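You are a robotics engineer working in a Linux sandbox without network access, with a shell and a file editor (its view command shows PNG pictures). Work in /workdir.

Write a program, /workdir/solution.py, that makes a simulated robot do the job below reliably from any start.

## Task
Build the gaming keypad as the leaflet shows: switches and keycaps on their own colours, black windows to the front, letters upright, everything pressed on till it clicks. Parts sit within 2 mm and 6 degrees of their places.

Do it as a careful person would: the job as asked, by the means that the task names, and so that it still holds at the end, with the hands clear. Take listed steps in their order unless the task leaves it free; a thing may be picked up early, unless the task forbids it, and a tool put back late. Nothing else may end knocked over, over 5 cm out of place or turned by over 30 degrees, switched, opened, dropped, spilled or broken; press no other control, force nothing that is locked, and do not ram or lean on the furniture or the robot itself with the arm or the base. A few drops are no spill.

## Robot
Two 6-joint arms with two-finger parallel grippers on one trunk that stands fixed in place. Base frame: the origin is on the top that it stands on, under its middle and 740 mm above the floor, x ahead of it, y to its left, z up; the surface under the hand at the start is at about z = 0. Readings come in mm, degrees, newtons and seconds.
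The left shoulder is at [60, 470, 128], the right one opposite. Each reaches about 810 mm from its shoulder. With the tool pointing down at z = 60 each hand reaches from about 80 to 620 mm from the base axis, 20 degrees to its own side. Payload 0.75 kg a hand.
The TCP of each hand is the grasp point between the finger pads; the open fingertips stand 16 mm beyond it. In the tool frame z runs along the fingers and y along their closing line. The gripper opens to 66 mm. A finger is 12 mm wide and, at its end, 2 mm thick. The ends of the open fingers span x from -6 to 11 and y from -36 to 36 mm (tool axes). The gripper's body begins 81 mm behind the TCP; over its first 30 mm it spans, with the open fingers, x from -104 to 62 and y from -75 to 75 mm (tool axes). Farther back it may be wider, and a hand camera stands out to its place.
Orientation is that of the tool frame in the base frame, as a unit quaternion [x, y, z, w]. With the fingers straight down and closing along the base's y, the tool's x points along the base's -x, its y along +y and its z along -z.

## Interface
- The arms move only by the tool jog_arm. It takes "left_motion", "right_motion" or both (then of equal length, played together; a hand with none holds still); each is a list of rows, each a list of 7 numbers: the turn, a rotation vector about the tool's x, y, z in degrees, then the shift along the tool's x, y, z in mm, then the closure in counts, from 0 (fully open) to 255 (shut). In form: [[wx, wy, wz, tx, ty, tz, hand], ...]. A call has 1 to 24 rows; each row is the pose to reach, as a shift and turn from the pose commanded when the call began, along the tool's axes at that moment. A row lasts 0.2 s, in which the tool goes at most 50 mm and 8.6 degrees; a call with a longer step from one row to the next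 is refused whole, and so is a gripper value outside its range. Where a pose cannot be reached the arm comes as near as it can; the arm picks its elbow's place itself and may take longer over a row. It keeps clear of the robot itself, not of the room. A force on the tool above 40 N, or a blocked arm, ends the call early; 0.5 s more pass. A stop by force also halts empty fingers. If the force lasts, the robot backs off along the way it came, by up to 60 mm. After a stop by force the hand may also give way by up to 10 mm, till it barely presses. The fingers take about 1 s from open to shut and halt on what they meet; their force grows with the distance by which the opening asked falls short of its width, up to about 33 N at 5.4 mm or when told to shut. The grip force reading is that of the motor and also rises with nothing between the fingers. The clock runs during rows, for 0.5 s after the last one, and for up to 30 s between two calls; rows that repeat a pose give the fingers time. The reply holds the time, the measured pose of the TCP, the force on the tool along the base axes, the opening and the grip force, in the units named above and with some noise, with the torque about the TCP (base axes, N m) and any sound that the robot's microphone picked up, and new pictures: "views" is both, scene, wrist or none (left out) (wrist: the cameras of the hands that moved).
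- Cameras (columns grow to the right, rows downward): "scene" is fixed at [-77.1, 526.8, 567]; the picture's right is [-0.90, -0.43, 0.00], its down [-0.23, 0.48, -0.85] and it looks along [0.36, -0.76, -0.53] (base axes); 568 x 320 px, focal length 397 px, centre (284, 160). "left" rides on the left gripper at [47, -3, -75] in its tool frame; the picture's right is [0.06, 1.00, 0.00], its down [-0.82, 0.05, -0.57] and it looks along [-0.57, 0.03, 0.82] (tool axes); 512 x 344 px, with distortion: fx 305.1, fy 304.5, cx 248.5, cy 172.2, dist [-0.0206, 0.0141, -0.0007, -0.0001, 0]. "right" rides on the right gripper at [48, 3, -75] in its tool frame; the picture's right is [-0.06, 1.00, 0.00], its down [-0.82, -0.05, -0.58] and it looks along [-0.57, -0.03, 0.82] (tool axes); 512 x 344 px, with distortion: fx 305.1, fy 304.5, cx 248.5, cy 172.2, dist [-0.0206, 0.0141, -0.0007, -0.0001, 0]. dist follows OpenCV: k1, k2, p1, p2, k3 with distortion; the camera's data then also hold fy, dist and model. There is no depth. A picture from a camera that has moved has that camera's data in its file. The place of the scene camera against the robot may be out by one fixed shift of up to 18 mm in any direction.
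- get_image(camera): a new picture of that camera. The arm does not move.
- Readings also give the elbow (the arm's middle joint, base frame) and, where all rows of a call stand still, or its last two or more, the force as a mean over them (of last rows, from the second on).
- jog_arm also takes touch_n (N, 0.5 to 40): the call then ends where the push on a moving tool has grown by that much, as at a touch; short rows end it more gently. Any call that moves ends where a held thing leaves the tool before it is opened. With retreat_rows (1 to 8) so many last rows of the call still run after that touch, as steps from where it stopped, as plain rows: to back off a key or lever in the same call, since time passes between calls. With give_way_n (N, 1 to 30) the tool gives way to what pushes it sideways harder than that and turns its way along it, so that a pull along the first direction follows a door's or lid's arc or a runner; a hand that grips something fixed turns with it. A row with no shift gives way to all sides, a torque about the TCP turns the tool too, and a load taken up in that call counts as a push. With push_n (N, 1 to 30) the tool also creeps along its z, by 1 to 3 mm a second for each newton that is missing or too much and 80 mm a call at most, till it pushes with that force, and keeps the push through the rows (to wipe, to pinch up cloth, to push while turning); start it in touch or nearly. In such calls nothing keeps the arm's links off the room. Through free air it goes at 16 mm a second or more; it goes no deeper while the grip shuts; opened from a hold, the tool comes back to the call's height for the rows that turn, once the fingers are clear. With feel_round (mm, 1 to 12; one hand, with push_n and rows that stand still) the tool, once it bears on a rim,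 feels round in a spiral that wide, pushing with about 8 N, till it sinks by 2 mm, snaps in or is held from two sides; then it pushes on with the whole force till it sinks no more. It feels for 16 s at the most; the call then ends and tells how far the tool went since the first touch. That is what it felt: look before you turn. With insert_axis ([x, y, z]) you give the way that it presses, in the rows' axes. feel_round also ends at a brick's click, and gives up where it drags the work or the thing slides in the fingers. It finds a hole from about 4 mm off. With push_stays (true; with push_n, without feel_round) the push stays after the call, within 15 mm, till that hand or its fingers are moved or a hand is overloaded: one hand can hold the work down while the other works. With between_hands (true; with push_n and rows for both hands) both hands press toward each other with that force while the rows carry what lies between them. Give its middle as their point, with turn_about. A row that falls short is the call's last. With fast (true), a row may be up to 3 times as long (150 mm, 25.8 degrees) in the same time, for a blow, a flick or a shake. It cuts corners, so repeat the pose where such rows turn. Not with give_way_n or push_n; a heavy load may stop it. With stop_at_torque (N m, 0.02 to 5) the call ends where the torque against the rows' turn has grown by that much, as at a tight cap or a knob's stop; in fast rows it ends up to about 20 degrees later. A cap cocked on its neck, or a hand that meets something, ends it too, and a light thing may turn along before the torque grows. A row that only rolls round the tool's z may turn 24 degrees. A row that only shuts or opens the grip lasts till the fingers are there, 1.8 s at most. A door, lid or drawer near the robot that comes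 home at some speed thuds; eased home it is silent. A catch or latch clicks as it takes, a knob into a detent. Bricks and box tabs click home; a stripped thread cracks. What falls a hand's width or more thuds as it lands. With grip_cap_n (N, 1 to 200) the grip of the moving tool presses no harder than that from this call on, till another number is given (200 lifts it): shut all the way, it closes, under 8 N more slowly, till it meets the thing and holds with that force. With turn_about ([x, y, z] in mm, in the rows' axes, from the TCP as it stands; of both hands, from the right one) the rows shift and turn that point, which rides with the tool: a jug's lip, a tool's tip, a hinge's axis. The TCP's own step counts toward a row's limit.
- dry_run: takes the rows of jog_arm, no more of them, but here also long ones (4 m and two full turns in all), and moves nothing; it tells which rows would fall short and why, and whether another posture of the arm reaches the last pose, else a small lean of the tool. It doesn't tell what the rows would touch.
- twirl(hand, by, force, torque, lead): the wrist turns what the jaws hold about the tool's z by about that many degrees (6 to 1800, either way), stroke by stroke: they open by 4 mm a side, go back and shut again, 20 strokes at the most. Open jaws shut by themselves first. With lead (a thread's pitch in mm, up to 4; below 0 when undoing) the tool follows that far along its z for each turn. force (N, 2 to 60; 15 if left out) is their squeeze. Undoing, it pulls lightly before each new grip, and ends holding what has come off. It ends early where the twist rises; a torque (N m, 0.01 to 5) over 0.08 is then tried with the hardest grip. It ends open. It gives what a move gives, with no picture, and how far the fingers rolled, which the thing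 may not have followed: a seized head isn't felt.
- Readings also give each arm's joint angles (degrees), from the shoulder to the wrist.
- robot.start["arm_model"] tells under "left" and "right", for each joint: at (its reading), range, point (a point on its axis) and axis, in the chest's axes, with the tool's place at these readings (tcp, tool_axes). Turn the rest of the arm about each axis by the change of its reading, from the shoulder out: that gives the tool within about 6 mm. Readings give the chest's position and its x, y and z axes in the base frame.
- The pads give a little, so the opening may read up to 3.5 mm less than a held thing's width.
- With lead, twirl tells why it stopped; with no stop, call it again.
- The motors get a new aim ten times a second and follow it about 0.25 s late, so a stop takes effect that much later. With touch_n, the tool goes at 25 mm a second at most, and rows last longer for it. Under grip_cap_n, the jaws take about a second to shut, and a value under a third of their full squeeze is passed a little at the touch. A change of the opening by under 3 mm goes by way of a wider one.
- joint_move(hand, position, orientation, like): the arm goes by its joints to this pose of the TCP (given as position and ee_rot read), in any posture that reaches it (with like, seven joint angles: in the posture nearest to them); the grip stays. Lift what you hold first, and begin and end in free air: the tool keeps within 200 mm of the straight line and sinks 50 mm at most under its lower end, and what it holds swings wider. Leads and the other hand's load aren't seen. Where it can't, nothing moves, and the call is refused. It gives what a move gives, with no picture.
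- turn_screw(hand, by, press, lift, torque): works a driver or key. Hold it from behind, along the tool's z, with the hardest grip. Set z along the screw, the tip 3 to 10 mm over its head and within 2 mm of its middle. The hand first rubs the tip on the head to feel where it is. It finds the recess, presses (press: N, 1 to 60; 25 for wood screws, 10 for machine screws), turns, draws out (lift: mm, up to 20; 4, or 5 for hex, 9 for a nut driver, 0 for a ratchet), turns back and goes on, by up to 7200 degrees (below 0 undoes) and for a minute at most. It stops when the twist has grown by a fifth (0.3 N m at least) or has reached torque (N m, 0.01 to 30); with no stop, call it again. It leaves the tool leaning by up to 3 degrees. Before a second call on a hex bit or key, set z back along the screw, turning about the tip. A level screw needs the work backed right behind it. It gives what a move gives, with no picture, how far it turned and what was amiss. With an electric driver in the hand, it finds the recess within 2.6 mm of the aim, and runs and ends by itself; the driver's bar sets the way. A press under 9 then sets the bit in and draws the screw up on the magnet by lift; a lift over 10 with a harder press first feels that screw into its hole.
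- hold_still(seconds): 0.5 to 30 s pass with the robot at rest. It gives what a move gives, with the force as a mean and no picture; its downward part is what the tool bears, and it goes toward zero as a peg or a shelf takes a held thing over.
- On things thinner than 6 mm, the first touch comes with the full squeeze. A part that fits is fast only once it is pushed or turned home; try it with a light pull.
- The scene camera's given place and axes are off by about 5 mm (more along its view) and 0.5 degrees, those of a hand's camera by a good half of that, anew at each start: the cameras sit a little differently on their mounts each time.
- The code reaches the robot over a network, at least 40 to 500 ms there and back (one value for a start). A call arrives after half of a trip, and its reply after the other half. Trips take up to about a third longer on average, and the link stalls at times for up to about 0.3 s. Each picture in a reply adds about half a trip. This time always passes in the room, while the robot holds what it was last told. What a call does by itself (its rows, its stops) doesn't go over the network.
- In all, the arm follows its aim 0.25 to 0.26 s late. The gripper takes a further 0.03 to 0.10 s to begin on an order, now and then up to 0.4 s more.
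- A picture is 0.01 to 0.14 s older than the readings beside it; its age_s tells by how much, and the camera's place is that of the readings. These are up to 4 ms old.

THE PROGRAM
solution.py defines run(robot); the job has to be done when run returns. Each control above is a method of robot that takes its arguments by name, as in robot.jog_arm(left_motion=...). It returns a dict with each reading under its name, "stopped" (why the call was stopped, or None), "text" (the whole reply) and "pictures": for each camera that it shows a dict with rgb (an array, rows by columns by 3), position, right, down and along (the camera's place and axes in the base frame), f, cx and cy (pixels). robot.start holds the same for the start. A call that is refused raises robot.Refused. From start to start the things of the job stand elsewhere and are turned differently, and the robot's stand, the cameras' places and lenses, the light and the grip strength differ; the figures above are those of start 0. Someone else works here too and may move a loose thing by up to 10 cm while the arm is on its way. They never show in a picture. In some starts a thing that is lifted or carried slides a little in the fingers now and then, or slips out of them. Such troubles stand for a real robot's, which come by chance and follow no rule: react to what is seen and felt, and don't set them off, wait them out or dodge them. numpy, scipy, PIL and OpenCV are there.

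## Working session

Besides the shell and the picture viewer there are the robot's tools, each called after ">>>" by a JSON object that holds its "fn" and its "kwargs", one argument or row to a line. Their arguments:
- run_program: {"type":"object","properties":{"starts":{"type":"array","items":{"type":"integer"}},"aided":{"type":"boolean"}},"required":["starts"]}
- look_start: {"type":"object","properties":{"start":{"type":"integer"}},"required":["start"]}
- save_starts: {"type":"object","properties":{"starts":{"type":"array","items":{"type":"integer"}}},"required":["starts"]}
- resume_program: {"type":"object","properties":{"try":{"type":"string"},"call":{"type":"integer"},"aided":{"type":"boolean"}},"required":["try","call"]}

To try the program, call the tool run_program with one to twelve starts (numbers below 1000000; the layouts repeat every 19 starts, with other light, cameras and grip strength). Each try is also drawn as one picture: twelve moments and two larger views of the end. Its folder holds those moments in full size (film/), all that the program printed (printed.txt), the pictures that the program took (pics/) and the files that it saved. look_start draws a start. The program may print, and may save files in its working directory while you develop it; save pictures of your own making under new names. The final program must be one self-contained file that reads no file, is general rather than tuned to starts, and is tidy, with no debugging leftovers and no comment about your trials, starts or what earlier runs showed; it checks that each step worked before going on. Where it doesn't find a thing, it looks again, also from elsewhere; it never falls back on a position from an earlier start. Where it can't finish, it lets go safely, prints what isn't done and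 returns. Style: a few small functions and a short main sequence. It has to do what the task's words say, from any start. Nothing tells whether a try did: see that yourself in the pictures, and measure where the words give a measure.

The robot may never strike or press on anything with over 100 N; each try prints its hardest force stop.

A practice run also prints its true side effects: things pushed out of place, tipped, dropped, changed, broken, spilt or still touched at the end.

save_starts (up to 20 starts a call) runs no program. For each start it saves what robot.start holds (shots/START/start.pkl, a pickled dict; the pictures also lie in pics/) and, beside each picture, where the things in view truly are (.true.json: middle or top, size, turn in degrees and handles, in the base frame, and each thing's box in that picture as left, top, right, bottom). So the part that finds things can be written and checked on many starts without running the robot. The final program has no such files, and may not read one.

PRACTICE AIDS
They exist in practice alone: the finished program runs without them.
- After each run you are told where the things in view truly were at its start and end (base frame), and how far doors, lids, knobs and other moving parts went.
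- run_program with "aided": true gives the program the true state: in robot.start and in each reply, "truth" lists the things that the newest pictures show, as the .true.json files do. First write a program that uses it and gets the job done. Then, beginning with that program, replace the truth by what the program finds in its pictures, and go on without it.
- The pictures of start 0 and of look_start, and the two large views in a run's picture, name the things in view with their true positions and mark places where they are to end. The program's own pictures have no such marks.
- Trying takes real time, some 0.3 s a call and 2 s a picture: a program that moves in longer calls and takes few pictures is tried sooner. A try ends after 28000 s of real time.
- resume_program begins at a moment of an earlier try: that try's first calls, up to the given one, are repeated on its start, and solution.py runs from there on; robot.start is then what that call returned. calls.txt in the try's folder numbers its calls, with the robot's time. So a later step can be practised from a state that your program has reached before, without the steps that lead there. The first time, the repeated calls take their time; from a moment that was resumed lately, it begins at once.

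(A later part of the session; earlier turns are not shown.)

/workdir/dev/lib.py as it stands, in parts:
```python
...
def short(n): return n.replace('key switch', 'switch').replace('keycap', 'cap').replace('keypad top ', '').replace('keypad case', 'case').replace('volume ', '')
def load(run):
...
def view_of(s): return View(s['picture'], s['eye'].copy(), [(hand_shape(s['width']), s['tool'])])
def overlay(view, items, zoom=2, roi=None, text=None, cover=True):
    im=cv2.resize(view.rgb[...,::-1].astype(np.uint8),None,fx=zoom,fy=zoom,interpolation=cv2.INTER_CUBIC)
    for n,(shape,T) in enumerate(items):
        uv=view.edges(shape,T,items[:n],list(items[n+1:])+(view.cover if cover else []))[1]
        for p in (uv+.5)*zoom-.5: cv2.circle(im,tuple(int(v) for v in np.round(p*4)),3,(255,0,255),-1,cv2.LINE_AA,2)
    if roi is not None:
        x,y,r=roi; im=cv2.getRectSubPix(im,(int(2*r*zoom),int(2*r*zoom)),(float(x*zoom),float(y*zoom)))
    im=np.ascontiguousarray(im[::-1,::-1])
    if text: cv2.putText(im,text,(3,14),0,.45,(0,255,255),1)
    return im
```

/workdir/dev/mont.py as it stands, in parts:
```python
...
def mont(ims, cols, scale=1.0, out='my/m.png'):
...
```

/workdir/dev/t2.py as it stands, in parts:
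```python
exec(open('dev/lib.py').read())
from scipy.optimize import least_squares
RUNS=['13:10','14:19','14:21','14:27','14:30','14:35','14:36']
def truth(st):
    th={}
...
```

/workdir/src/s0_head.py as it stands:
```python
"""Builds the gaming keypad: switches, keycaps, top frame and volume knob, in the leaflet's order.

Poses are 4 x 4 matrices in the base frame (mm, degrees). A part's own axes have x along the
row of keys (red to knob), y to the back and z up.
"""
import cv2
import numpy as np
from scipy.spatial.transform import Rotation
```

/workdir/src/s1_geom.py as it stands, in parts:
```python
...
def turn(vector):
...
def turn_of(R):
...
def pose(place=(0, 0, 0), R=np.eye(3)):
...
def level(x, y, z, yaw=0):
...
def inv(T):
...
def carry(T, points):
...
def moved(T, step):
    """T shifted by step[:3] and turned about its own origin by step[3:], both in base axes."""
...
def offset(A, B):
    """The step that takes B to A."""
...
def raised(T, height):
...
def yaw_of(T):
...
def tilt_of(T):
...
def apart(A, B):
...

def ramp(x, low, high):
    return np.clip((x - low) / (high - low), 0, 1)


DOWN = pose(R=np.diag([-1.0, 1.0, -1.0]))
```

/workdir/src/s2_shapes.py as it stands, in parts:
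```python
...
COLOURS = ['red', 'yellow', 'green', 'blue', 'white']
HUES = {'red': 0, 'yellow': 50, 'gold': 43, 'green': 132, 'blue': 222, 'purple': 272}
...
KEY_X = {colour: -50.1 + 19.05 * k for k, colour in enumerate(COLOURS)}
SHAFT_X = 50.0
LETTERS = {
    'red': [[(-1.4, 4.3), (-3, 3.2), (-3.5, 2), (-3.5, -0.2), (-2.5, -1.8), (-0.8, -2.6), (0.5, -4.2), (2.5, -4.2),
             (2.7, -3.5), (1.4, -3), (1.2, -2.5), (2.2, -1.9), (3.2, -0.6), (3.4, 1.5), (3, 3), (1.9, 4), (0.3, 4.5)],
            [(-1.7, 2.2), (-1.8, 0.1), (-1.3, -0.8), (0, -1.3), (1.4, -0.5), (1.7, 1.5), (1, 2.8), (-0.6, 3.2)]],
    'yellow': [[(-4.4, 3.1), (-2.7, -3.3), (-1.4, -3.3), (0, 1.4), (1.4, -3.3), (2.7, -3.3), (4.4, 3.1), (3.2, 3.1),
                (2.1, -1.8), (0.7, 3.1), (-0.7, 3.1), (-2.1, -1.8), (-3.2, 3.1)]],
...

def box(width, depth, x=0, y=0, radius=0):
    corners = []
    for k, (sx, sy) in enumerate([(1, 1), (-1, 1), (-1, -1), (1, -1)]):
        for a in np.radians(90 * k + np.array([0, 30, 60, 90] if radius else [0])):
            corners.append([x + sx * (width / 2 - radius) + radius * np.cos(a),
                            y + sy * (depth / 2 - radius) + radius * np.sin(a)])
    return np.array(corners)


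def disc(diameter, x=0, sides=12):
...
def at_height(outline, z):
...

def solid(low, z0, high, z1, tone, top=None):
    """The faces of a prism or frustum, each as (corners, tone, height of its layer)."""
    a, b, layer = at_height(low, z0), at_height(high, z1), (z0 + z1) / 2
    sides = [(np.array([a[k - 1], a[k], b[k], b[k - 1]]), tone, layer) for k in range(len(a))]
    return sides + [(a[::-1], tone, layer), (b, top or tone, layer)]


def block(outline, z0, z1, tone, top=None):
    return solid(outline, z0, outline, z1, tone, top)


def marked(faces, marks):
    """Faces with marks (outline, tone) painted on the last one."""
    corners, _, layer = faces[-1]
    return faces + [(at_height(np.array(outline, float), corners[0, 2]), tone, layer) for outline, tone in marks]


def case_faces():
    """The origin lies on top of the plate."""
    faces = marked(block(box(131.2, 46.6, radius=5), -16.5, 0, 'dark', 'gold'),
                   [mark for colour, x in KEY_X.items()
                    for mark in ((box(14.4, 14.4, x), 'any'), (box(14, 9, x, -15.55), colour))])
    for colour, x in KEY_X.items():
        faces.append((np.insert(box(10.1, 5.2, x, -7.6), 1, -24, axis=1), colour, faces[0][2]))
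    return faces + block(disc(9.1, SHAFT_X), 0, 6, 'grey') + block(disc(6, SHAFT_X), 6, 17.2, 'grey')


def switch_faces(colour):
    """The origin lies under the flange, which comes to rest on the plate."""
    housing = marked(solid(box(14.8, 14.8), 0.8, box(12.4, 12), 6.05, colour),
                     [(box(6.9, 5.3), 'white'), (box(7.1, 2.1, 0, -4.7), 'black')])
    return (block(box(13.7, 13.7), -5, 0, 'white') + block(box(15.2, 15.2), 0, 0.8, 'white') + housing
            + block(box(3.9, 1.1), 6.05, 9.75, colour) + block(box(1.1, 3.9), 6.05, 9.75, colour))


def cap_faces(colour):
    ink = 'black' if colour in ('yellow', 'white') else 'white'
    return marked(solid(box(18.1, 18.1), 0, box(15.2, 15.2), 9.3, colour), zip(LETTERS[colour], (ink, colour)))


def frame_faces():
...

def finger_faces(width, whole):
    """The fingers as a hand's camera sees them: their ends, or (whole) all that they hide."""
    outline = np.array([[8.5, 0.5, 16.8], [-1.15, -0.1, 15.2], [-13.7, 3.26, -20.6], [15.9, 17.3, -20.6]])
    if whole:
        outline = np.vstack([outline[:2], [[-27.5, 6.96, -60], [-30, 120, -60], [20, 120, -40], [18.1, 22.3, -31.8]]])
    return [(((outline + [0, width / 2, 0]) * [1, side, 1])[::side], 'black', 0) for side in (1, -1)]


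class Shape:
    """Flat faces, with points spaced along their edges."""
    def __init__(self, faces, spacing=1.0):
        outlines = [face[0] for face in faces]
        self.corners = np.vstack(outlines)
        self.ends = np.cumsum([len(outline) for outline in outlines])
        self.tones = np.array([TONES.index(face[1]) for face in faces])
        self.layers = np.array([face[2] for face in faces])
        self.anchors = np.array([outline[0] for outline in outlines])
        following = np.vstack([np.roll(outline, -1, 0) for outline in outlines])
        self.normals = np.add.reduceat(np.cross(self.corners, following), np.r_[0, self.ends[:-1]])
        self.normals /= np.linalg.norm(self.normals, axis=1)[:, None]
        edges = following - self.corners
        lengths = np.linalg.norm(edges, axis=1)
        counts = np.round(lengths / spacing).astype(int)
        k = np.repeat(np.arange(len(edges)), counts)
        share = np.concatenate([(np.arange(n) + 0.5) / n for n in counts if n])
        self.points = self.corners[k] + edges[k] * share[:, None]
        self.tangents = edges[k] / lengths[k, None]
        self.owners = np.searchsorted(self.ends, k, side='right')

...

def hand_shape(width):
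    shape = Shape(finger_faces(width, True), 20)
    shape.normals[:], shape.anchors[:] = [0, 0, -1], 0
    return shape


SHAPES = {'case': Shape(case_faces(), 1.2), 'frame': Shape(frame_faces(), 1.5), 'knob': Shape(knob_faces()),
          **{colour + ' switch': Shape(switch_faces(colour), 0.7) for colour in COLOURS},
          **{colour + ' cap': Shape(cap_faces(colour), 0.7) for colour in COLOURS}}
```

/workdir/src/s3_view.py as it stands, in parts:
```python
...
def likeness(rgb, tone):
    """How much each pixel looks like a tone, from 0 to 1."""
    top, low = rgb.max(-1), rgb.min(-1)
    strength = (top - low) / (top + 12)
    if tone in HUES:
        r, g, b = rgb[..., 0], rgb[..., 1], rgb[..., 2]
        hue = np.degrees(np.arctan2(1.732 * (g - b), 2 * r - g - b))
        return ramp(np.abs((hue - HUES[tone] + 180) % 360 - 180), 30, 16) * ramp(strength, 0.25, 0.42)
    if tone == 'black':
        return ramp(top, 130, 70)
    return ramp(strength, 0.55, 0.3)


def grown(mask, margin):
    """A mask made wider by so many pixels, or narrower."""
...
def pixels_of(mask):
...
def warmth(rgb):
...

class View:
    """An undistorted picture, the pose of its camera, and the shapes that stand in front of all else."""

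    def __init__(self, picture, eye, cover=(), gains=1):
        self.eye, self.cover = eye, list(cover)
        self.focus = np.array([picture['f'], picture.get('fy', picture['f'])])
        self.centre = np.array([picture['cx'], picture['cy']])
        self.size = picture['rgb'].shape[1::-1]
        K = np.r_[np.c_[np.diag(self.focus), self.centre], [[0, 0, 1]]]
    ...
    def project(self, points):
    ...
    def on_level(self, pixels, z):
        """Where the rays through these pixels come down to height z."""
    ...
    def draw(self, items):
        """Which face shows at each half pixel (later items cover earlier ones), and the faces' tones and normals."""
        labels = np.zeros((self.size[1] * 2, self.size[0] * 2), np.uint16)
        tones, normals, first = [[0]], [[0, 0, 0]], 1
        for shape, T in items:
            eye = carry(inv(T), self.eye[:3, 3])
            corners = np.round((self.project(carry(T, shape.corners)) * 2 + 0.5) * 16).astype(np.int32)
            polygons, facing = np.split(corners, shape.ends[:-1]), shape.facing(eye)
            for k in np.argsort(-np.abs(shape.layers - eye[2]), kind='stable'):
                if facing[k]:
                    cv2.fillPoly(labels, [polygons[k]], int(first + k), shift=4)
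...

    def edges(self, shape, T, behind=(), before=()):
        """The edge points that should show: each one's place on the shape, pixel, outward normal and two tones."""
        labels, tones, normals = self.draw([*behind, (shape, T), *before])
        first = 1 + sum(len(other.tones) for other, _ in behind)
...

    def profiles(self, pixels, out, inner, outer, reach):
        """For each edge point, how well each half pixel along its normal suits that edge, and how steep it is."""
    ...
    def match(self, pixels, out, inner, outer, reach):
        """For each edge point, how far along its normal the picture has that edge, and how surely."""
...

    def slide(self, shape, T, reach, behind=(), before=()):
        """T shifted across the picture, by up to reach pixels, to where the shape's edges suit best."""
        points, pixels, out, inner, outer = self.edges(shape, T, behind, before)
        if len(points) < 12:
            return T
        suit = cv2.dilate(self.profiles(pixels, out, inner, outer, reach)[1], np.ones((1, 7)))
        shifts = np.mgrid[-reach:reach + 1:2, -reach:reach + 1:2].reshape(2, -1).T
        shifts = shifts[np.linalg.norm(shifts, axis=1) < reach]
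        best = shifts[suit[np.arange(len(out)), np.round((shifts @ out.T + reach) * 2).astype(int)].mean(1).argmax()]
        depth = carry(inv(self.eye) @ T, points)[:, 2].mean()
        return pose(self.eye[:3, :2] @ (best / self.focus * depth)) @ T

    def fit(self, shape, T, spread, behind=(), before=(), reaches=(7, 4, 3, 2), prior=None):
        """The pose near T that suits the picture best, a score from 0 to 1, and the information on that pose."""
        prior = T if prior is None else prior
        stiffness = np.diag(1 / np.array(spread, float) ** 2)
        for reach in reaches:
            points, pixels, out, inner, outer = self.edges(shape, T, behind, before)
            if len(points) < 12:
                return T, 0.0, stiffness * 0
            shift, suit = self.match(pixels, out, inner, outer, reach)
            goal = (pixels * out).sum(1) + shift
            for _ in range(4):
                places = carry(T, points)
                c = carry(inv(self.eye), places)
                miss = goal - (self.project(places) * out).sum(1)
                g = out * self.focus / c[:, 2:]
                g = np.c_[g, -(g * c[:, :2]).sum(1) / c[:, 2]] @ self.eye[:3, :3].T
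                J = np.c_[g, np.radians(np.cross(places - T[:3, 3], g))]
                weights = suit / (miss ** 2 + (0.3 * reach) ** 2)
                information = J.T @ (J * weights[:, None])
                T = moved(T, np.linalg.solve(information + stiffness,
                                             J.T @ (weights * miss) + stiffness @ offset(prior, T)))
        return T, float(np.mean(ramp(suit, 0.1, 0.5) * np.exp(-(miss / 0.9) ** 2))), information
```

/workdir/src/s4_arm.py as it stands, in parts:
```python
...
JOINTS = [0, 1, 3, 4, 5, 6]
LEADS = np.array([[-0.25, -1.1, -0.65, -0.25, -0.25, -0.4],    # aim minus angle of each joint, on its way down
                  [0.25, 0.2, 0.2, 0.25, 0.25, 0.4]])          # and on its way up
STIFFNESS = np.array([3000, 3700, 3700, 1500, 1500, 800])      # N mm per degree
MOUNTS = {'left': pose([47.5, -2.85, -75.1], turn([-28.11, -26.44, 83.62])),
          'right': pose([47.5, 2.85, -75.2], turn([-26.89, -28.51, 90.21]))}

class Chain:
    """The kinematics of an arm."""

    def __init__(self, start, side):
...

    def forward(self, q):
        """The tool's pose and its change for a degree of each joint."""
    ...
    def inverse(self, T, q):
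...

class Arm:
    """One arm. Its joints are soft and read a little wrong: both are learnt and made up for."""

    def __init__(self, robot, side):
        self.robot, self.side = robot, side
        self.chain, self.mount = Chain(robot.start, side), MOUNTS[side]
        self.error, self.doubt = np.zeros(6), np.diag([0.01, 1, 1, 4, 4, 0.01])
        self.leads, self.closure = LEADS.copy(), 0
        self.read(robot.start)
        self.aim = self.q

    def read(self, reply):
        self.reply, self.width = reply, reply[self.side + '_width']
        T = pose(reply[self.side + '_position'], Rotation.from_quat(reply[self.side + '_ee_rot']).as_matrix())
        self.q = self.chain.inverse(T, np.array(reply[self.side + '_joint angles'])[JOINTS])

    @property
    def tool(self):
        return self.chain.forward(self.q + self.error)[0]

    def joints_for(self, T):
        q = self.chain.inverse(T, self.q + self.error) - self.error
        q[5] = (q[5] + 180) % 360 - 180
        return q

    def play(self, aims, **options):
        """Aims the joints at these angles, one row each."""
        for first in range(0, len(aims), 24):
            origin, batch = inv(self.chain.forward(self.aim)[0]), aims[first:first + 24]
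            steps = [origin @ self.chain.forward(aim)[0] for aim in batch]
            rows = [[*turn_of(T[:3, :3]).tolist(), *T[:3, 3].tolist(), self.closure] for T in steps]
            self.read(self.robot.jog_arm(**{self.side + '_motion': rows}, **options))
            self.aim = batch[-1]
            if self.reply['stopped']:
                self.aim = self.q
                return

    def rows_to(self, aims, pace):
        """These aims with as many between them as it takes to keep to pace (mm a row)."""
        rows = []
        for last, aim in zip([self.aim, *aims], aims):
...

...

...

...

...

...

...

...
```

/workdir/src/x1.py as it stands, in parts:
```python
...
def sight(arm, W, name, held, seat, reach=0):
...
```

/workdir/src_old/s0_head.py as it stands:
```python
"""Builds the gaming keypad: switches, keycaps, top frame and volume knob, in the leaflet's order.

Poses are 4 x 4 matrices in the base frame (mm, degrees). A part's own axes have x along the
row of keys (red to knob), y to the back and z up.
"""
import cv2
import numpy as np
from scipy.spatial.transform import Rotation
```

View /workdir/my/m.png

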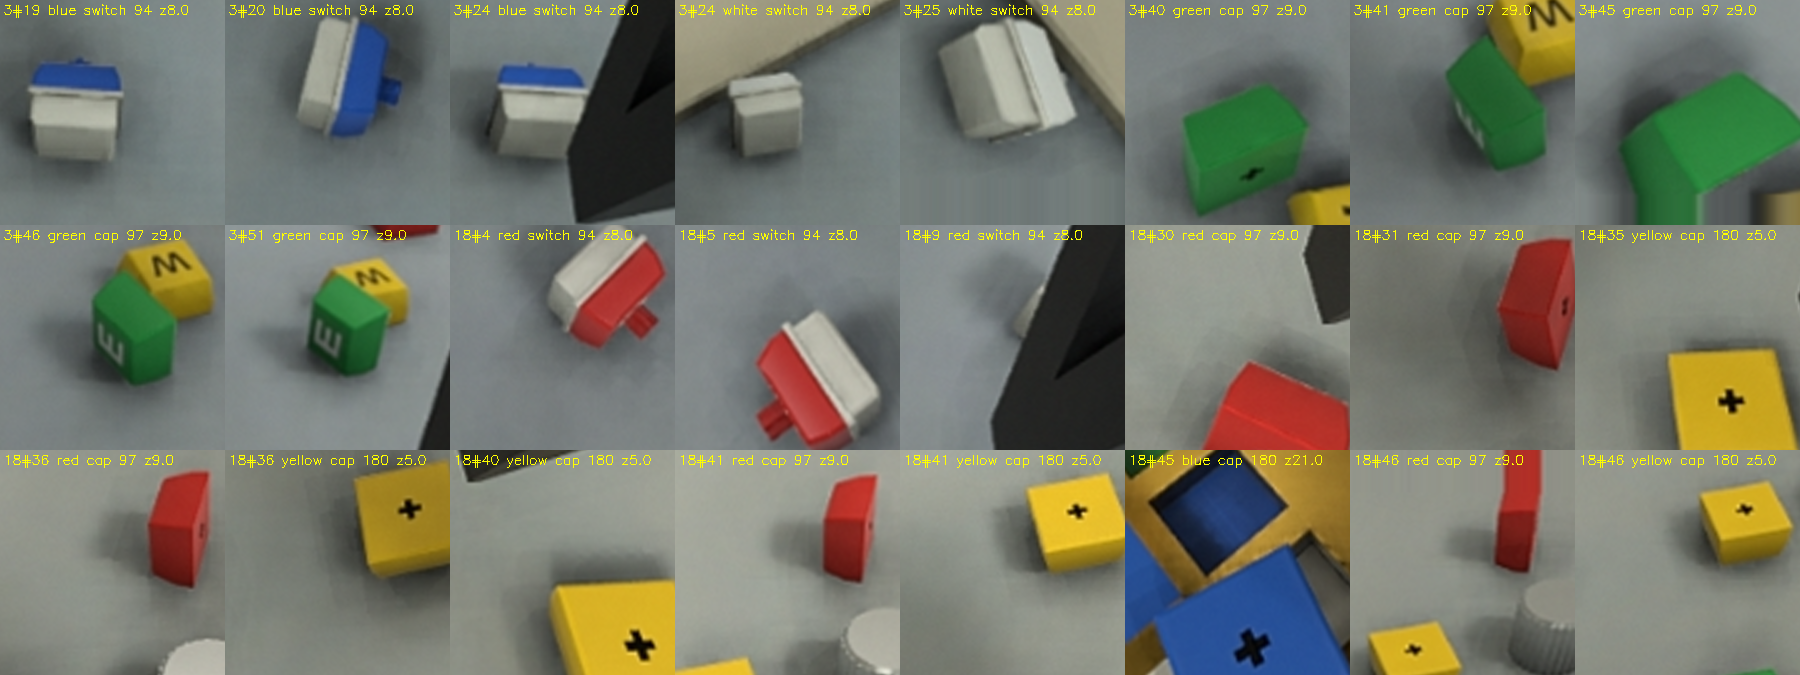

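```bash
cd /workdir; python3 - <<'E'
p='src/s2_shapes.py'; s=open(p).read()
a=s.index('def solid('); b=s.index('def finger_faces')
s=s[:a]+'''def solid(low, z0, high, z1, tone, top=None):
    """The faces of a prism or frustum, the top one last, each as (corners, tone, middle of the solid)."""
    a, b = at_height(low, z0), at_height(high, z1)
    middle = np.r_[low.mean(0), np.mean(z0 + z1) / 2]
    sides = [(np.array([a[k - 1], a[k], b[k], b[k - 1]]), tone, middle) for k in range(len(a))]
    return sides + [(a[::-1], tone, middle), (b, top or tone, middle)]


def block(outline, z0, z1, tone, top=None):
    return solid(outline, z0, outline, z1, tone, top)


def marked(faces, z, marks):
    """Faces with marks (outline, tone) painted on the last solid, at height z."""
    return faces + [(at_height(np.array(outline, float), z), tone, faces[-1][2]) for outline, tone in marks]


def cross(span, bar):
    arm = np.array([[span, -bar], [span, bar], [bar, bar]]) / 2
    return np.vstack([arm @ turn([0, 0, 90 * k])[:2, :2].T for k in range(4)])


def case_faces():
    """The origin lies on top of the plate."""
    faces = marked(block(box(*CASE, radius=5), -16.5, 0, 'dark', 'gold'), 0,
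                   [mark for colour, x in KEY_X.items()
                    for mark in ((box(14.4, 14.4, x), 'any'), (box(14, 9, x, -15.55), colour))])
    faces += [(np.insert(box(10.1, 5.2, x, -7.6), 1, -24, axis=1), colour, faces[0][2]) for colour, x in KEY_X.items()]
    return faces + block(disc(9.1, SHAFT_X), 0, 6, 'grey') + block(disc(6, SHAFT_X), 6, 17.2, 'grey')


PS = dict(b0=12.4, b1=13.9, hb=-5, fl=15.4, h0=14.8, tw=12.4, td=12, ht=6.05, mw=6.9, md=5.3, ww=7.1, wd=2.1, wy=-4.7, sp=3.9, sb=1.1, hs=9.75, fh=0.8)
PC = dict(base=18.0, tw=15.4, td=15.4, h=9.5, dx=0.4, dy=0.0, lz=9.2, ls=1, lx=0, ly=0, cs=4.2, cb=1.3)
PK = dict(d=19.6, dt=19.4, h=14.6)


def switch_faces(colour):
    """The origin lies under the flange, which comes to rest on the plate."""
    p = PS
    housing = marked(solid(box(p['h0'], p['h0']), p['fh'], box(p['tw'], p['td']), p['ht'], colour), p['ht'],
                     [(box(p['mw'], p['md']), 'white'), (box(p['ww'], p['wd'], 0, p['wy']), 'black')])
    return (solid(box(p['b0'], p['b0']), p['hb'], box(p['b1'], p['b1']), 0, 'white') + block(box(p['fl'], p['fl']), 0, p['fh'], 'white') + housing
            + block(cross(p['sp'], p['sb']), p['ht'], p['hs'], colour))


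def cap_faces(colour):
    p = PC
    rim = np.array([(1, 1), (0, 1), (-1, 1), (-1, 0), (-1, -1), (0, -1), (1, -1), (1, 0)]) / 2
    dished = p['h'] - p['dx'] * (rim[:, 0] == 0) - p['dy'] * (rim[:, 1] == 0)
    ink = 'black' if colour in ('yellow', 'white') else 'white'
    faces = marked(solid(rim * p['base'], 0, rim * [p['tw'], p['td']], dished, colour), p['lz'], zip([np.array(l) * p['ls'] + [p['lx'], p['ly']] for l in LETTERS[colour]], (ink, colour)))
    return marked(faces, 0, [(cross(p['cs'], p['cb'])[::-1], 'black')])


def frame_faces():
    outer, window = box(131.7, 47.8, radius=4), box(95.9, 19.3, -12.1)
    ring = np.vstack([outer, outer[:1], window[:1], window[::-1]])
    return marked(block(ring, 0, 7.5, 'purple'), 7.5, [(disc(10.6, SHAFT_X), 'any')])


def knob_faces():
    return solid(disc(PK['d'], sides=24), 0, disc(PK['dt'], sides=24), PK['h'], 'grey')


'''+s[b:]
s=s.replace("'black', 0) for side","'black', np.zeros(3)) for side").replace("self.layers = np.array","self.middles = np.array").replace("SHAFT_X = 50.0\n","SHAFT_X = 50.0\nCASE = np.array([131.2, 46.6])\nBOARD = np.array([480.0, 160.0])\n")
s=s.replace("        outlines = [face[0] for face in faces]\n","        self.faces, outlines = faces, [face[0] for face in faces]\n")
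s=s.replace("Shape(knob_faces()),","Shape(knob_faces(), 0.7),")
open(p,'w').write(s)

p='src/s3_view.py'; s=open(p).read()
s=s.replace('''            for k in np.argsort(-np.abs(shape.layers - eye[2]), kind='stable'):
''','''            away = np.abs(shape.middles - eye).round(1)
            for k in np.lexsort(-away.T):
''')
s=s.replace('''        return ramp(np.abs((hue - HUES[tone] + 180) % 360 - 180), 30, 16) * ramp(strength, 0.25, 0.42)
''','''        like = ramp(np.abs((hue - HUES[tone] + 180) % 360 - 180), 30, 16) * ramp(strength, 0.25, 0.42)
        return np.maximum(like, ramp(np.minimum(r, g), 215, 235)) if tone == 'gold' else like
''')
a=s.index('    def slide(')
s=s[:a]+'''    def slide(self, shape, T, reach, behind=(), before=()):
        """T shifted across the picture, by up to reach pixels, to where the shape's edges suit best."""
        points, pixels, out, inner, outer = self.edges(shape, T, behind, before)
        if len(points) < 12:
            return Sight(T)
        suit = cv2.dilate(self.profiles(pixels, out, inner, outer, reach)[1], np.ones((1, 7)))
        shifts = np.mgrid[-reach:reach + 1:2, -reach:reach + 1:2].reshape(2, -1).T
        shifts = shifts[np.linalg.norm(shifts, axis=1) < reach]
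        scores = suit[np.arange(len(out)), np.round((shifts @ out.T + reach) * 2).astype(int)].mean(1)
        depth = carry(inv(self.eye) @ T, points)[:, 2].mean()
        return Sight(pose(self.eye[:3, :2] @ (shifts[scores.argmax()] / self.focus * depth)) @ T, scores.max(), len(out))

    def fit(self, shape, T, spread, behind=(), before=(), prior=None, axes=np.eye(3), reaches=(7, 4, 3, 2)):
        """The pose near T that suits the picture best; spread tells how far it may lie from the prior, along axes."""
        prior, axes = T if prior is None else prior, np.kron(np.eye(2), axes)
        stiffness = axes @ np.diag(1 / np.array(spread, float) ** 2) @ axes.T
        for reach in reaches:
            points, pixels, out, inner, outer = self.edges(shape, T, behind, before)
            if len(points) < 12:
                return Sight(T)
            shift, suit = self.match(pixels, out, inner, outer, reach)
            goal = (pixels * out).sum(1) + shift
            for _ in range(4):
                places = carry(T, points)
                c = carry(inv(self.eye), places)
                miss = goal - (self.project(places) * out).sum(1)
                g = out * self.focus / c[:, 2:]
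                g = np.c_[g, -(g * c[:, :2]).sum(1) / c[:, 2]] @ self.eye[:3, :3].T
                J = np.c_[g, np.radians(np.cross(places - T[:3, 3], g))]
                weights = suit / (miss ** 2 + (0.3 * reach) ** 2)
                information = J.T @ (J * weights[:, None])
                T = moved(T, np.linalg.solve(information + stiffness,
                                             J.T @ (weights * miss) + stiffness @ offset(prior, T)))
        return Sight(T, np.mean(ramp(suit, 0.1, 0.5) * np.exp(-(miss / 0.9) ** 2)), len(points), information)

    def best(self, shape, guesses, reach, spread, behind=(), axes=np.eye(3)):
        """The best sight of a shape near any of these poses."""
        slid = sorted(((self.slide(shape, T, reach, behind), T) for T in guesses), key=lambda pair: -pair[0].weight)
        sights = [self.fit(shape, sight.pose, spread, behind, (), T, axes) for sight, T in slid[:2 + len(slid) // 12]]
        return max(sights, key=lambda sight: sight.weight, default=Sight(pose()))
'''
s=s.replace("self.draw([*behind, (shape, T), *before])","self.draw([*behind, (shape, T), *before, *self.cover])")
s=s.replace('''class View:''','''class Sight(NamedTuple):
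    """A pose found in a picture, how well its edge points suit (0 to 1), their number, and how firmly they fix it."""
    pose: np.ndarray
    score: float = 0
    count: int = 0
    information: np.ndarray = np.zeros((6, 6))

    @property
    def weight(self):
        return (self.score - 0.3) * self.count ** 0.5 if self.count else -np.inf


class View:''')
open(p,'w').write(s)
p='src/s0_head.py'; s=open(p).read()
s=s.replace('import cv2\n','from typing import NamedTuple\n\nimport cv2\n').replace('from scipy.spatial.transform','from scipy.optimize import least_squares\nfrom scipy.spatial import cKDTree\nfrom scipy.spatial.transform')
open(p,'w').write(s)
E
sed -i 's/list(items\[n+1:\])+(view.cover if cover else \[\])/list(items[n+1:])/' dev/lib.py
cat > dev/t4.py <<'E'
exec(open('dev/lib.py').read())
# collect close views of small parts with poses
def lies(name):
    k=name.split()[-1]; a={'switch':94,'cap':97,'knob':90}[k]
    return [np.eye(3)]+[turn(a*np.array(x)) for x in ([1,0,0],[-1,0,0],[0,1,0],[0,-1,0])]+[turn([180,0,0])]
out=[]
for r in ('8','9','10','15:3','15:18','15:9'):
    S=load(r)['shots']
    for i,s in enumerate(S):
        v=view_of(s); last={n:(T,sc) for n,T0,T,sc in s['fits'] if n}
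        for n,(T,sc) in last.items():
            if n.split()[-1] in('switch','cap','knob') and sc>.55 and 'case' not in last: out.append((r,i,n,T,v))
        if r[:2]=='15' and not s['fits']:
          for t in s['truth'] or []:
            n=short(t['name'])
            if n.split()[-1] in('switch','cap') and t['tilt']>8:
                c=np.array(t['centre']); uv=v.project(c)
                if 40<uv[0]<470 and 40<uv[1]<305 and v.open[int(uv[1]),int(uv[0])] and np.linalg.norm(v.eye[:3,3]-c)<190:
                    sh=SHAPES[n]; mid=(sh.corners.min(0)+sh.corners.max(0))/2
                    G=[pose(c)@level(0,0,0,y)@pose(R=R)@pose(-mid) for R in lies(n) for y in range(0,360,15)]
                    t0=time.time(); b=v.best(sh,G,36,(8,8,3,6,6,10)); print(r,i,n,t['tilt'],round(tilt_of(b.pose)),round(b.score,2),b.count,'%.1fs'%(time.time()-t0))
                    if b.score>.5 and abs(tilt_of(b.pose)-t['tilt'])<12: out.append((r,i,n,b.pose,v))
print(len(out)); pickle.dump(out,open('my/close.pkl','wb'))
E
python3 dev/t4.py
```

```text
15:3 19 blue switch 94 94 0.84 155 2.3s
15:3 20 blue switch 94 94 0.91 204 2.1s
15:3 24 blue switch 94 94 0.88 112 1.7s
15:3 24 white switch 94 101 0.77 130 1.4s
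15:3 40 green cap 97 100 0.75 134 2.0s
15:3 41 green cap 97 97 0.7 131 1.9s
15:3 46 green cap 97 96 0.73 137 1.8s
15:18 4 red switch 94 179 0.31 121 1.8s
15:18 5 red switch 94 95 0.75 165 2.1s
15:18 9 red switch 94 180 0 0 1.3s
15:18 30 red cap 97 99 0.76 152 1.9s
15:18 31 red cap 97 98 0.89 127 2.1s
15:18 35 yellow cap 180 179 0.85 150 1.9s
15:18 36 red cap 97 99 0.91 119 1.8s
15:18 36 yellow cap 180 176 0.87 149 1.8s
15:18 40 yellow cap 180 97 0.5 108 2.2s
15:18 41 yellow cap 180 176 0.82 150 2.2s
15:18 45 blue cap 180 100 0.36 123 2.2s
15:18 46 blue cap 180 95 0.37 124 2.1s
93
```

```bash
cd /workdir; cat > dev/t5.py <<'E'
exec(open('dev/lib.py').read())
C=pickle.load(open(sys.argv[3] if len(sys.argv)>3 else 'my/close.pkl','rb')); kind=sys.argv[1]
P={'cap':PC,'switch':PS,'knob':PK}[kind]; keys=sys.argv[2].split(',')
D=[[n,T,v] for r,i,n,T,v in C if n.split()[-1]==kind]; print(len(D))
def shapes(): return {n:Shape({'cap':cap_faces,'switch':switch_faces}[kind](n.split()[0]) if kind!='knob' else knob_faces(),.7) for n in {d[0] for d in D}}
def ev(keep=False):
    S=shapes(); R=[v.fit(S[n],T,(3,3,3,4,4,4),reaches=(3,2)) for n,T,v in D]
    if keep:
        for d,r in zip(D,R): d[1]=r.pose
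    return np.mean([r.weight for r in R]),np.mean([r.score for r in R])
print(ev(True),ev(True))
for step in (.3,.3,.15,.1):
    for k in keys:
        h=step*(.1 if k=='ls' else 1); x=P[k]; y=[]
        for d in (-h,0,h): P[k]=x+d; y.append(ev()[0])
        c=y[0]+y[2]-2*y[1]; P[k]=round(x+(np.clip(h*(y[0]-y[2])/(2*c),-h,h) if c<0 else h*np.sign(y[2]-y[0])),3)
    print(ev(True),{k:float(P[k]) for k in keys},flush=True)
S=shapes(); ims=[]
for n,T,v in D[::max(1,len(D)//12)][-12:]+D[-4:]:
    uv=v.project(carry(T,[0,0,3])); ims.append(overlay(v,[(S[n],T)],3.5,(*uv,42)))
mont(ims,6,out=f'my/{kind}.png')
E
(python3 dev/t5.py cap dx,dy,h,tw,td,lz,ls,lx,ly,cs,cb > my/cap.txt & python3 dev/t5.py switch b0,b1,hb,h0,tw,td,ht,mw,md,ww,wd,wy,sp,sb,hs,fh > my/sw.txt; wait); cat my/cap.txt my/sw.txt
```

```text
50
(np.float64(5.802470909459666), np.float64(0.7596773002355336)) (np.float64(5.844111463567323), np.float64(0.7626115447526565))
(np.float64(6.655084651474023), np.float64(0.8296106969185321)) {'dx': 0.127, 'dy': 0.3, 'h': 9.2, 'tw': 15.1, 'td': 15.418, 'lz': 9.5, 'ls': 1.016, 'lx': 0.035, 'ly': -0.091, 'cs': 3.9, 'cb': 1.0}
(np.float64(6.709226940283397), np.float64(0.8318479452752463)) {'dx': 0.096, 'dy': 0.031, 'h': 9.068, 'tw': 15.125, 'td': 15.451, 'lz': 9.548, 'ls': 1.017, 'lx': 0.003, 'ly': -0.061, 'cs': 3.74, 'cb': 0.9}
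(np.float64(6.732405550113397), np.float64(0.8343370651743879)) {'dx': 0.246, 'dy': -0.069, 'h': 9.068, 'tw': 15.11, 'td': 15.491, 'lz': 9.533, 'ls': 1.018, 'lx': 0.017, 'ly': -0.09, 'cs': 3.89, 'cb': 0.852}
(np.float64(6.724644837895719), np.float64(0.8350697859535466)) {'dx': 0.146, 'dy': 0.031, 'h': 9.076, 'tw': 15.21, 'td': 15.591, 'lz': 9.627, 'ls': 1.018, 'lx': 0.014, 'ly': -0.074, 'cs': 3.888, 'cb': 0.952}
41
(np.float64(5.532442929251003), np.float64(0.7436303151408822)) (np.float64(5.587538513893219), np.float64(0.7495562905545368))
(np.float64(6.139206916778841), np.float64(0.7659939407647752)) {'b0': 12.655, 'b1': 13.687, 'hb': -4.918, 'h0': 15.1, 'tw': 12.514, 'td': 11.7, 'ht': 5.921, 'mw': 6.951, 'md': 5.234, 'ww': 7.14, 'wd': 2.072, 'wy': -4.753, 'sp': 3.94, 'sb': 1.193, 'hs': 9.45, 'fh': 0.785}
(np.float64(6.376727711845325), np.float64(0.770950852512141)) {'b0': 12.789, 'b1': 13.387, 'hb': -4.738, 'h0': 15.253, 'tw': 12.651, 'td': 11.709, 'ht': 5.897, 'mw': 7.026, 'md': 5.286, 'ww': 7.358, 'wd': 2.079, 'wy': -4.79, 'sp': 3.967, 'sb': 1.233, 'hs': 9.75, 'fh': 0.772}
(np.float64(6.426738902344786), np.float64(0.7708975552200761)) {'b0': 12.904, 'b1': 13.537, 'hb': -4.821, 'h0': 15.315, 'tw': 12.782, 'td': 11.761, 'ht': 5.952, 'mw': 7.063, 'md': 5.322, 'ww': 7.345, 'wd': 2.091, 'wy': -4.824, 'sp': 3.985, 'sb': 1.21, 'hs': 9.818, 'fh': 0.771}
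(np.float64(6.497531723903345), np.float64(0.7711472560152407)) {'b0': 13.004, 'b1': 13.546, 'hb': -4.777, 'h0': 15.367, 'tw': 12.882, 'td': 11.764, 'ht': 5.968, 'mw': 7.072, 'md': 5.344, 'ww': 7.445, 'wd': 2.097, 'wy': -4.847, 'sp': 4.012, 'sb': 1.197, 'hs': 9.837, 'fh': 0.75}
```

View /workdir/my/cap.png

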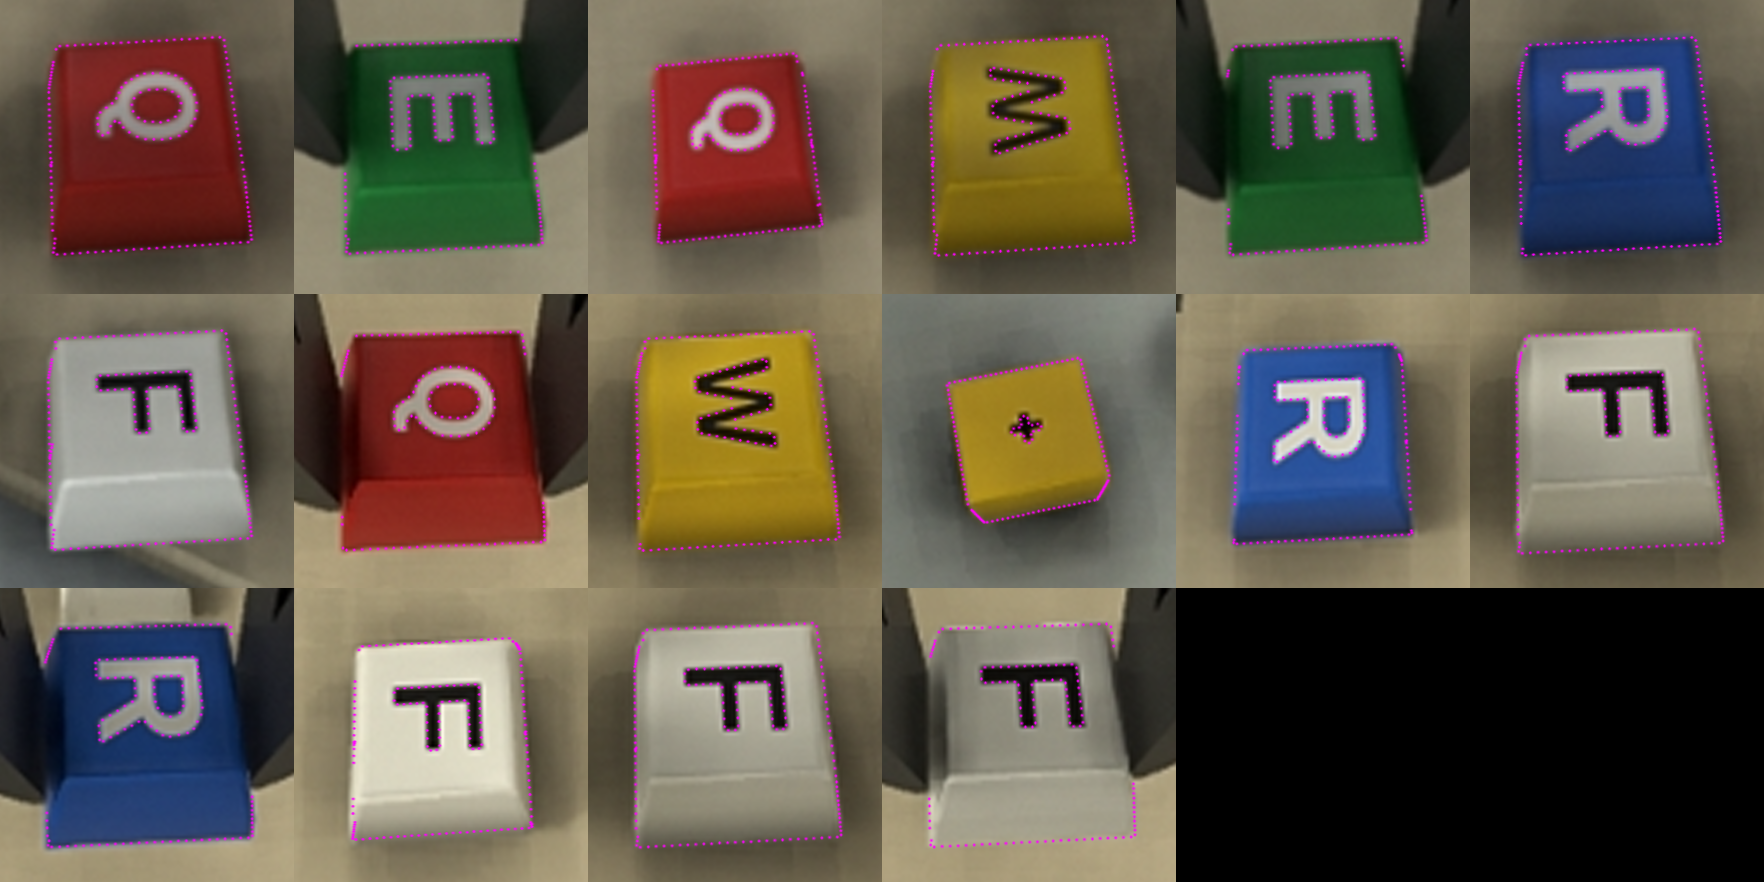

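```bash
cd /workdir; python3 - <<'E'
p='src/s2_shapes.py'; s=open(p).read()
import re
s=re.sub(r"PS = dict.*\n","PS = dict(b0=12.8, b1=13.5, hb=-4.9, fl=15.4, h0=15.1, tw=12.6, td=11.7, ht=5.9, mw=7.0, md=5.3, ww=7.3, wd=2.1, wy=-4.8, sp=3.95, sb=1.2, hs=9.7, fh=0.8)\n",s)
s=re.sub(r"PC = dict.*\n","PC = dict(base=18.0, tw=15.15, td=15.5, h=9.05, lz=9.55, ls=1.018, lx=0, ly=-0.08, cs=3.9, cb=1.0)\n",s)
a=s.index("    rim = np.array([(1, 1), (0, 1)"); b=s.index("    ink =")
s=s[:a]+s[b:]
s=s.replace("solid(rim * p['base'], 0, rim * [p['tw'], p['td']], dished, colour)","solid(box(p['base'], p['base']), 0, box(p['tw'], p['td']), p['h'], colour)").replace("np.mean(z0 + z1) / 2","(z0 + z1) / 2")
s=s.replace('''

def box(''','''

class Kind(NamedTuple):
    """How a kind of part is held and seated. Heights are in the part's own axes."""
    width: float    # between the pads
    middle: float   # height of the point that is gripped
    tip: float      # height of the fingertips
    seat: float     # height over the plate when it is home
    clear: float    # height over its seat at which it touches nothing


KINDS = {'case': Kind(46.6, -5, -8.5, 0, 0), 'switch': Kind(15.2, 3.5, 1.8, 0, 8), 'cap': Kind(18, 4.6, 1.8, 6.5, 11.5),
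         'frame': Kind(47.8, 4, 1.8, 0, 20), 'knob': Kind(19.6, 7.3, 4, 8.2, 12)}
ORDER = [f'{colour} {kind}' for kind in ('switch', 'cap') for colour in COLOURS] + ['frame', 'knob']


def kind_of(name):
    return KINDS[name.split()[-1]]


def seat_of(name):
    """A part's place in the axes of the case."""
    return pose([{**KEY_X, 'frame': 0, 'knob': SHAFT_X}[name.split()[0]], 0, kind_of(name).seat])


def box(''',1)
s=s.replace('''def hand_shape(width):''','''def keypad_shape(parts):
    """The case with these parts on it."""
    faces = case_faces()
    for name in parts:
        seat = seat_of(name)
        faces += [(carry(seat, corners), tone, carry(seat, middle)) for corners, tone, middle in SHAPES[name].faces]
    return Shape(faces, 1.2)


def hand_shape(width):''').replace("'case': Shape(case_faces(), 1.2)","'case': keypad_shape([])")
open(p,'w').write(s)
p='src/s1_geom.py'; s=open(p).read()
s=s.replace('''def ramp(''','''def wrapped(angle):
    return (angle + 180) % 360 - 180


def ramp(''')
open(p,'w').write(s)
p='src/s4_arm.py'; s=open(p).read()
a=s.index('class Arm:')
s=s[:a].replace("LEADS = np.array([[-0.25, -1.1,","LEADS = np.array([[-0.25, -1.5,").replace("[0.25, 0.2, 0.2,","[0.25, 0.1, 0.2,")
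s=s.replace('''

class Chain:''','''TRUNK = at_height(np.zeros((40, 2)), np.linspace(0, 400, 40))
MAX_REACH = 560


class Setback(Exception):
    """A step did not go as planned."""


def body_room(tool, points):
    """How far the gripper's body and camera stay clear of these points."""
    x, y, z = carry(inv(tool), points).T
    gaps = np.array([np.abs(x + 21) - 83, np.abs(y) - 75, z + 70])
    return (np.linalg.norm(gaps.clip(0), axis=0) + gaps.max(0).clip(None, 0)).min()


def finger_room(tool, width, points):
    """How far the fingers, open to this width, and the gap between them stay clear of these points."""
    x, y, z = carry(inv(tool), points).T
    back = 17 - z
    return np.max([np.abs(x - 3) - 6 - 0.3 * back, np.abs(y) - width / 2 - 2 - 0.45 * back, -back], axis=0).min()


class Chain:''')
s+='''class Arm:
    """One arm. Its joints are soft and read a little wrong: both are learnt and made up for."""

    def __init__(self, robot, side):
        self.robot, self.side, self.sign = robot, side, 1 if side == 'left' else -1
        self.chain, self.mount, self.gains = Chain(robot.start, side), MOUNTS[side], 1
        self.shoulder = self.chain.points[0, :2]
        self.error, self.leads = np.zeros(6), LEADS.copy()
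        self.closure, self.clicked, self.parked, self.other = 0, False, False, None
        self.read(robot.start)
        self.aim = self.q

    def read(self, reply):
        self.reply, self.width = reply, reply[self.side + '_width']
        T = pose(reply[self.side + '_position'], Rotation.from_quat(reply[self.side + '_ee_rot']).as_matrix())
        self.q = self.chain.inverse(T, np.array(reply[self.side + '_joint angles'])[JOINTS])
        self.listen(reply)

    def listen(self, reply):
        self.clicked |= 'snap' in str(reply.get('heard'))

    def tool_at(self, q):
        return self.chain.forward(q + self.error)[0]

    @property
    def tool(self):
        return self.tool_at(self.q)

    def distance(self, points):
        return np.linalg.norm(points[..., :2] - self.shoulder, axis=-1)

    def joints_for(self, T):
        x, y = T[:2, 3] - self.shoulder
        bearing = np.degrees(np.arctan2(y, x))
        guess = np.array([-self.sign * bearing, 10, 90, 0, 70, self.sign * (yaw_of(T @ DOWN) - bearing)])
        return wrapped(self.chain.inverse(T, guess) - self.error)

    def reaches(self, T):
        """Whether the tool can be at T, clear of the trunk, with the elbow bent and no joint near its stop."""
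        if not 170 < self.distance(T[:3, 3]) < 680 or body_room(T, TRUNK) < 24:
            return False
        q = self.joints_for(T)
        return bool(np.abs(offset(T, self.tool_at(q))).max() < 0.1 and q[2] > 30 and q[4] > 12
                    and (np.abs(q - self.chain.range.mean(1)) < np.ptp(self.chain.range, axis=1) / 2 - 6).all())

    def lead(self, q, way):
        """How far each joint's aim has to be ahead for its sag and, going up (way 1) or down (-1), its friction."""
        down, up = self.leads - [[0, 0.0036 * (self.distance(self.tool_at(q)[:3, 3]) - 450), 0, 0, 0, 0], [0] * 6]
        return (up + down) / 2 + way * (up - down) / 2

    def play(self, aims, pace=None):
        """Aims the joints at these angles, with as many rows between them as it takes to keep to pace (mm a row)."""
        rows = []
        for last, aim in zip([self.aim, *aims], aims):
            speeds = np.array([self.chain.forward(q)[1] @ (aim - last) for q in np.linspace(last, aim, 5)])
            count = np.linalg.norm(speeds.reshape(5, 2, 3), axis=2).max(0) / [pace or 40, 7.8]
            rows += list(np.linspace(last, aim, int(count.max()) + 2)[1:])
        for first in range(0, len(rows), 24):
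            origin, batch = inv(self.chain.forward(self.aim)[0]), rows[first:first + 24]
            steps = [origin @ self.chain.forward(aim)[0] for aim in batch]
            motion = [[*turn_of(T[:3, :3]).tolist(), *T[:3, 3].tolist(), self.closure] for T in steps]
            self.read(self.robot.jog_arm(**{self.side + '_motion': motion}))
            self.aim = self.q if self.reply['stopped'] else batch[-1]
            if self.reply['stopped']:
                raise Setback(self.reply['stopped'])

    def follow(self, stops, pace, learn=0.4):
        """Takes the joints through these angles, and learns from how far they fall short."""
        aims, q, way = [], self.q, np.zeros(6)
        for stop in stops:
            way, q = np.where(np.abs(stop - q) > 0.08, np.sign(stop - q), way), stop
            aims.append(q + self.lead(q, way))
        last = aims[-2] if len(aims) > 1 else self.aim
        share = min(1, 1.2 * pace / (np.linalg.norm(offset(self.tool_at(last), self.tool_at(aims[-1]))) + 1e-6))
        self.play(aims[:-1] + [aims[-1] + (last - aims[-1]) * share * left for left in (0.7, 0.25, 0, 0)], pace)
        short = q - self.q
        if learn and np.abs(short).max() > 2.5:
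            self.aim = self.q + self.lead(self.q, way)
        else:
            self.leads += learn * short.clip(-0.6, 0.6) * [way < 0, way > 0]
            middle, band = self.leads.mean(0), (self.leads[1] - self.leads[0]) / (LEADS[1] - LEADS[0])
            self.leads = middle + (LEADS - LEADS.mean(0)) * band.clip(0.3, 2)

    def go(self, *goals, pace=15, learn=0):
        self.follow([self.joints_for(T) for T in goals], pace, learn)

    def travel(self, goal, height=0, pace=40):
        """Takes the tool to a far pose: up to this height, wide of the trunk, and down again."""
        if not self.other.parked and not self.parked_last(goal):
            self.other.park()
        self.parked = False
        ends = [self.tool, goal]
        if apart(*ends) < 25 and np.abs(offset(*ends)[3:]).max() < 20:
            return self.follow([self.joints_for(goal)], min(pace, 20))
        highs = [self.joints_for(raised(T, max(0, height - T[2, 3]))) for T in ends]
        swings = [max(0, 150 - T[0, 3]) * (abs(T[1, 3]) < 170) / self.distance(T[:3, 3]) for T in ends]
        wides = [q - np.degrees([swing, 0, 0, 0, 0, 0]) for q, swing in zip(highs, swings)]
        stops = [highs[0], *wides, highs[1], self.joints_for(goal)]
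        self.follow([q for q, last in zip(stops, [self.q, *stops]) if np.abs(q - last).max() > 0.01], pace)

    def creep(self, goal, within):
        """Comes down on a pose slowly and from one side, so that friction acts the same way each time."""
        axis = -goal[:3, 2]
        above, aside = (self.joints_for(pose(axis * rise) @ goal) for rise in (12, 22))
        for attempt in range(4):
            start = [self.joints_for(pose(axis * 12) @ self.tool)] * int(axis @ offset(self.tool, goal)[:3] < 10)
            self.follow([*start, aside + [0.5, 0, 0, 0.7, 0, 1], above, self.joints_for(goal)], 7, 0.75)
            if (np.abs(carry(inv(goal), self.tool[:3, 3])) < np.array(within) * (1 + 0.25 * attempt)).all():
                break

    def bear(self, force):
        """Pushes along the fingers with this force (N) from where the tool is."""
        T, J = self.chain.forward(self.q + self.error)
        self.play([self.q + self.lead(self.q, 0) + np.degrees(J[:3].T @ T[:3, 2] * force) / STIFFNESS], 3 if force else 8)

    def set_opening(self, width):
        self.closure = int(np.clip(255 * (1 - width / 66), 0, 255))

    def grip(self, width):
        self.set_opening(width)
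        self.play([self.aim])

    def park(self):
        self.parked = True
        self.set_opening(66)
        self.travel(level(230, 330 * self.sign, 200, -40 * self.sign) @ DOWN, 150)
        self.parked = True

    def shoot(self):
        reply = self.robot.get_image(camera=self.side)
        self.listen(reply)
        return reply['pictures'][self.side], self.q, self.width

    def view(self, shot):
        picture, q, width = shot
        tool = self.tool_at(q)
        return View(picture, tool @ self.mount, [(hand_shape(width), tool)], self.gains)

    def look(self):
        return self.view(self.shoot())
'''
s=s.replace('''        if not self.other.parked and not self.parked_last(goal):
            self.other.park()
        self.parked = False
        ends''','''        ends''').replace('''    def park(self):
        self.parked = True
        self.set_opening(66)
        self.travel(level(230, 330 * self.sign, 200, -40 * self.sign) @ DOWN, 150)
        self.parked = True
''','''    def park(self):
        if not self.parked:
            self.travel(level(230, 330 * self.sign, 200, -40 * self.sign) @ DOWN, 150)
            self.parked = True

    def set_out(self, goal, height):
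        """Travels with open fingers, the other arm being out of the way."""
        self.other.park()
        self.parked = False
        if self.tool[2, 3] < height - 10 and apart(self.tool, goal) > 25:
            self.go(raised(self.tool, height - self.tool[2, 3]), pace=30)
        self.set_opening(66)
        self.travel(goal, height)
''')
open(p,'w').write(s)
E
cat > src/s5_find.py <<'E'
# ---------------------------------------------------------------- getting one's bearings

def in_area(points):
    return (points[..., 0] > 0) & (points[..., 0] < 410) & (np.abs(points[..., 1]) < 420)


def find_mount(arm, shots):
    """Where the camera sits on the hand, from the open fingers in its pictures."""
    steps = []
    for picture, _, width in shots:
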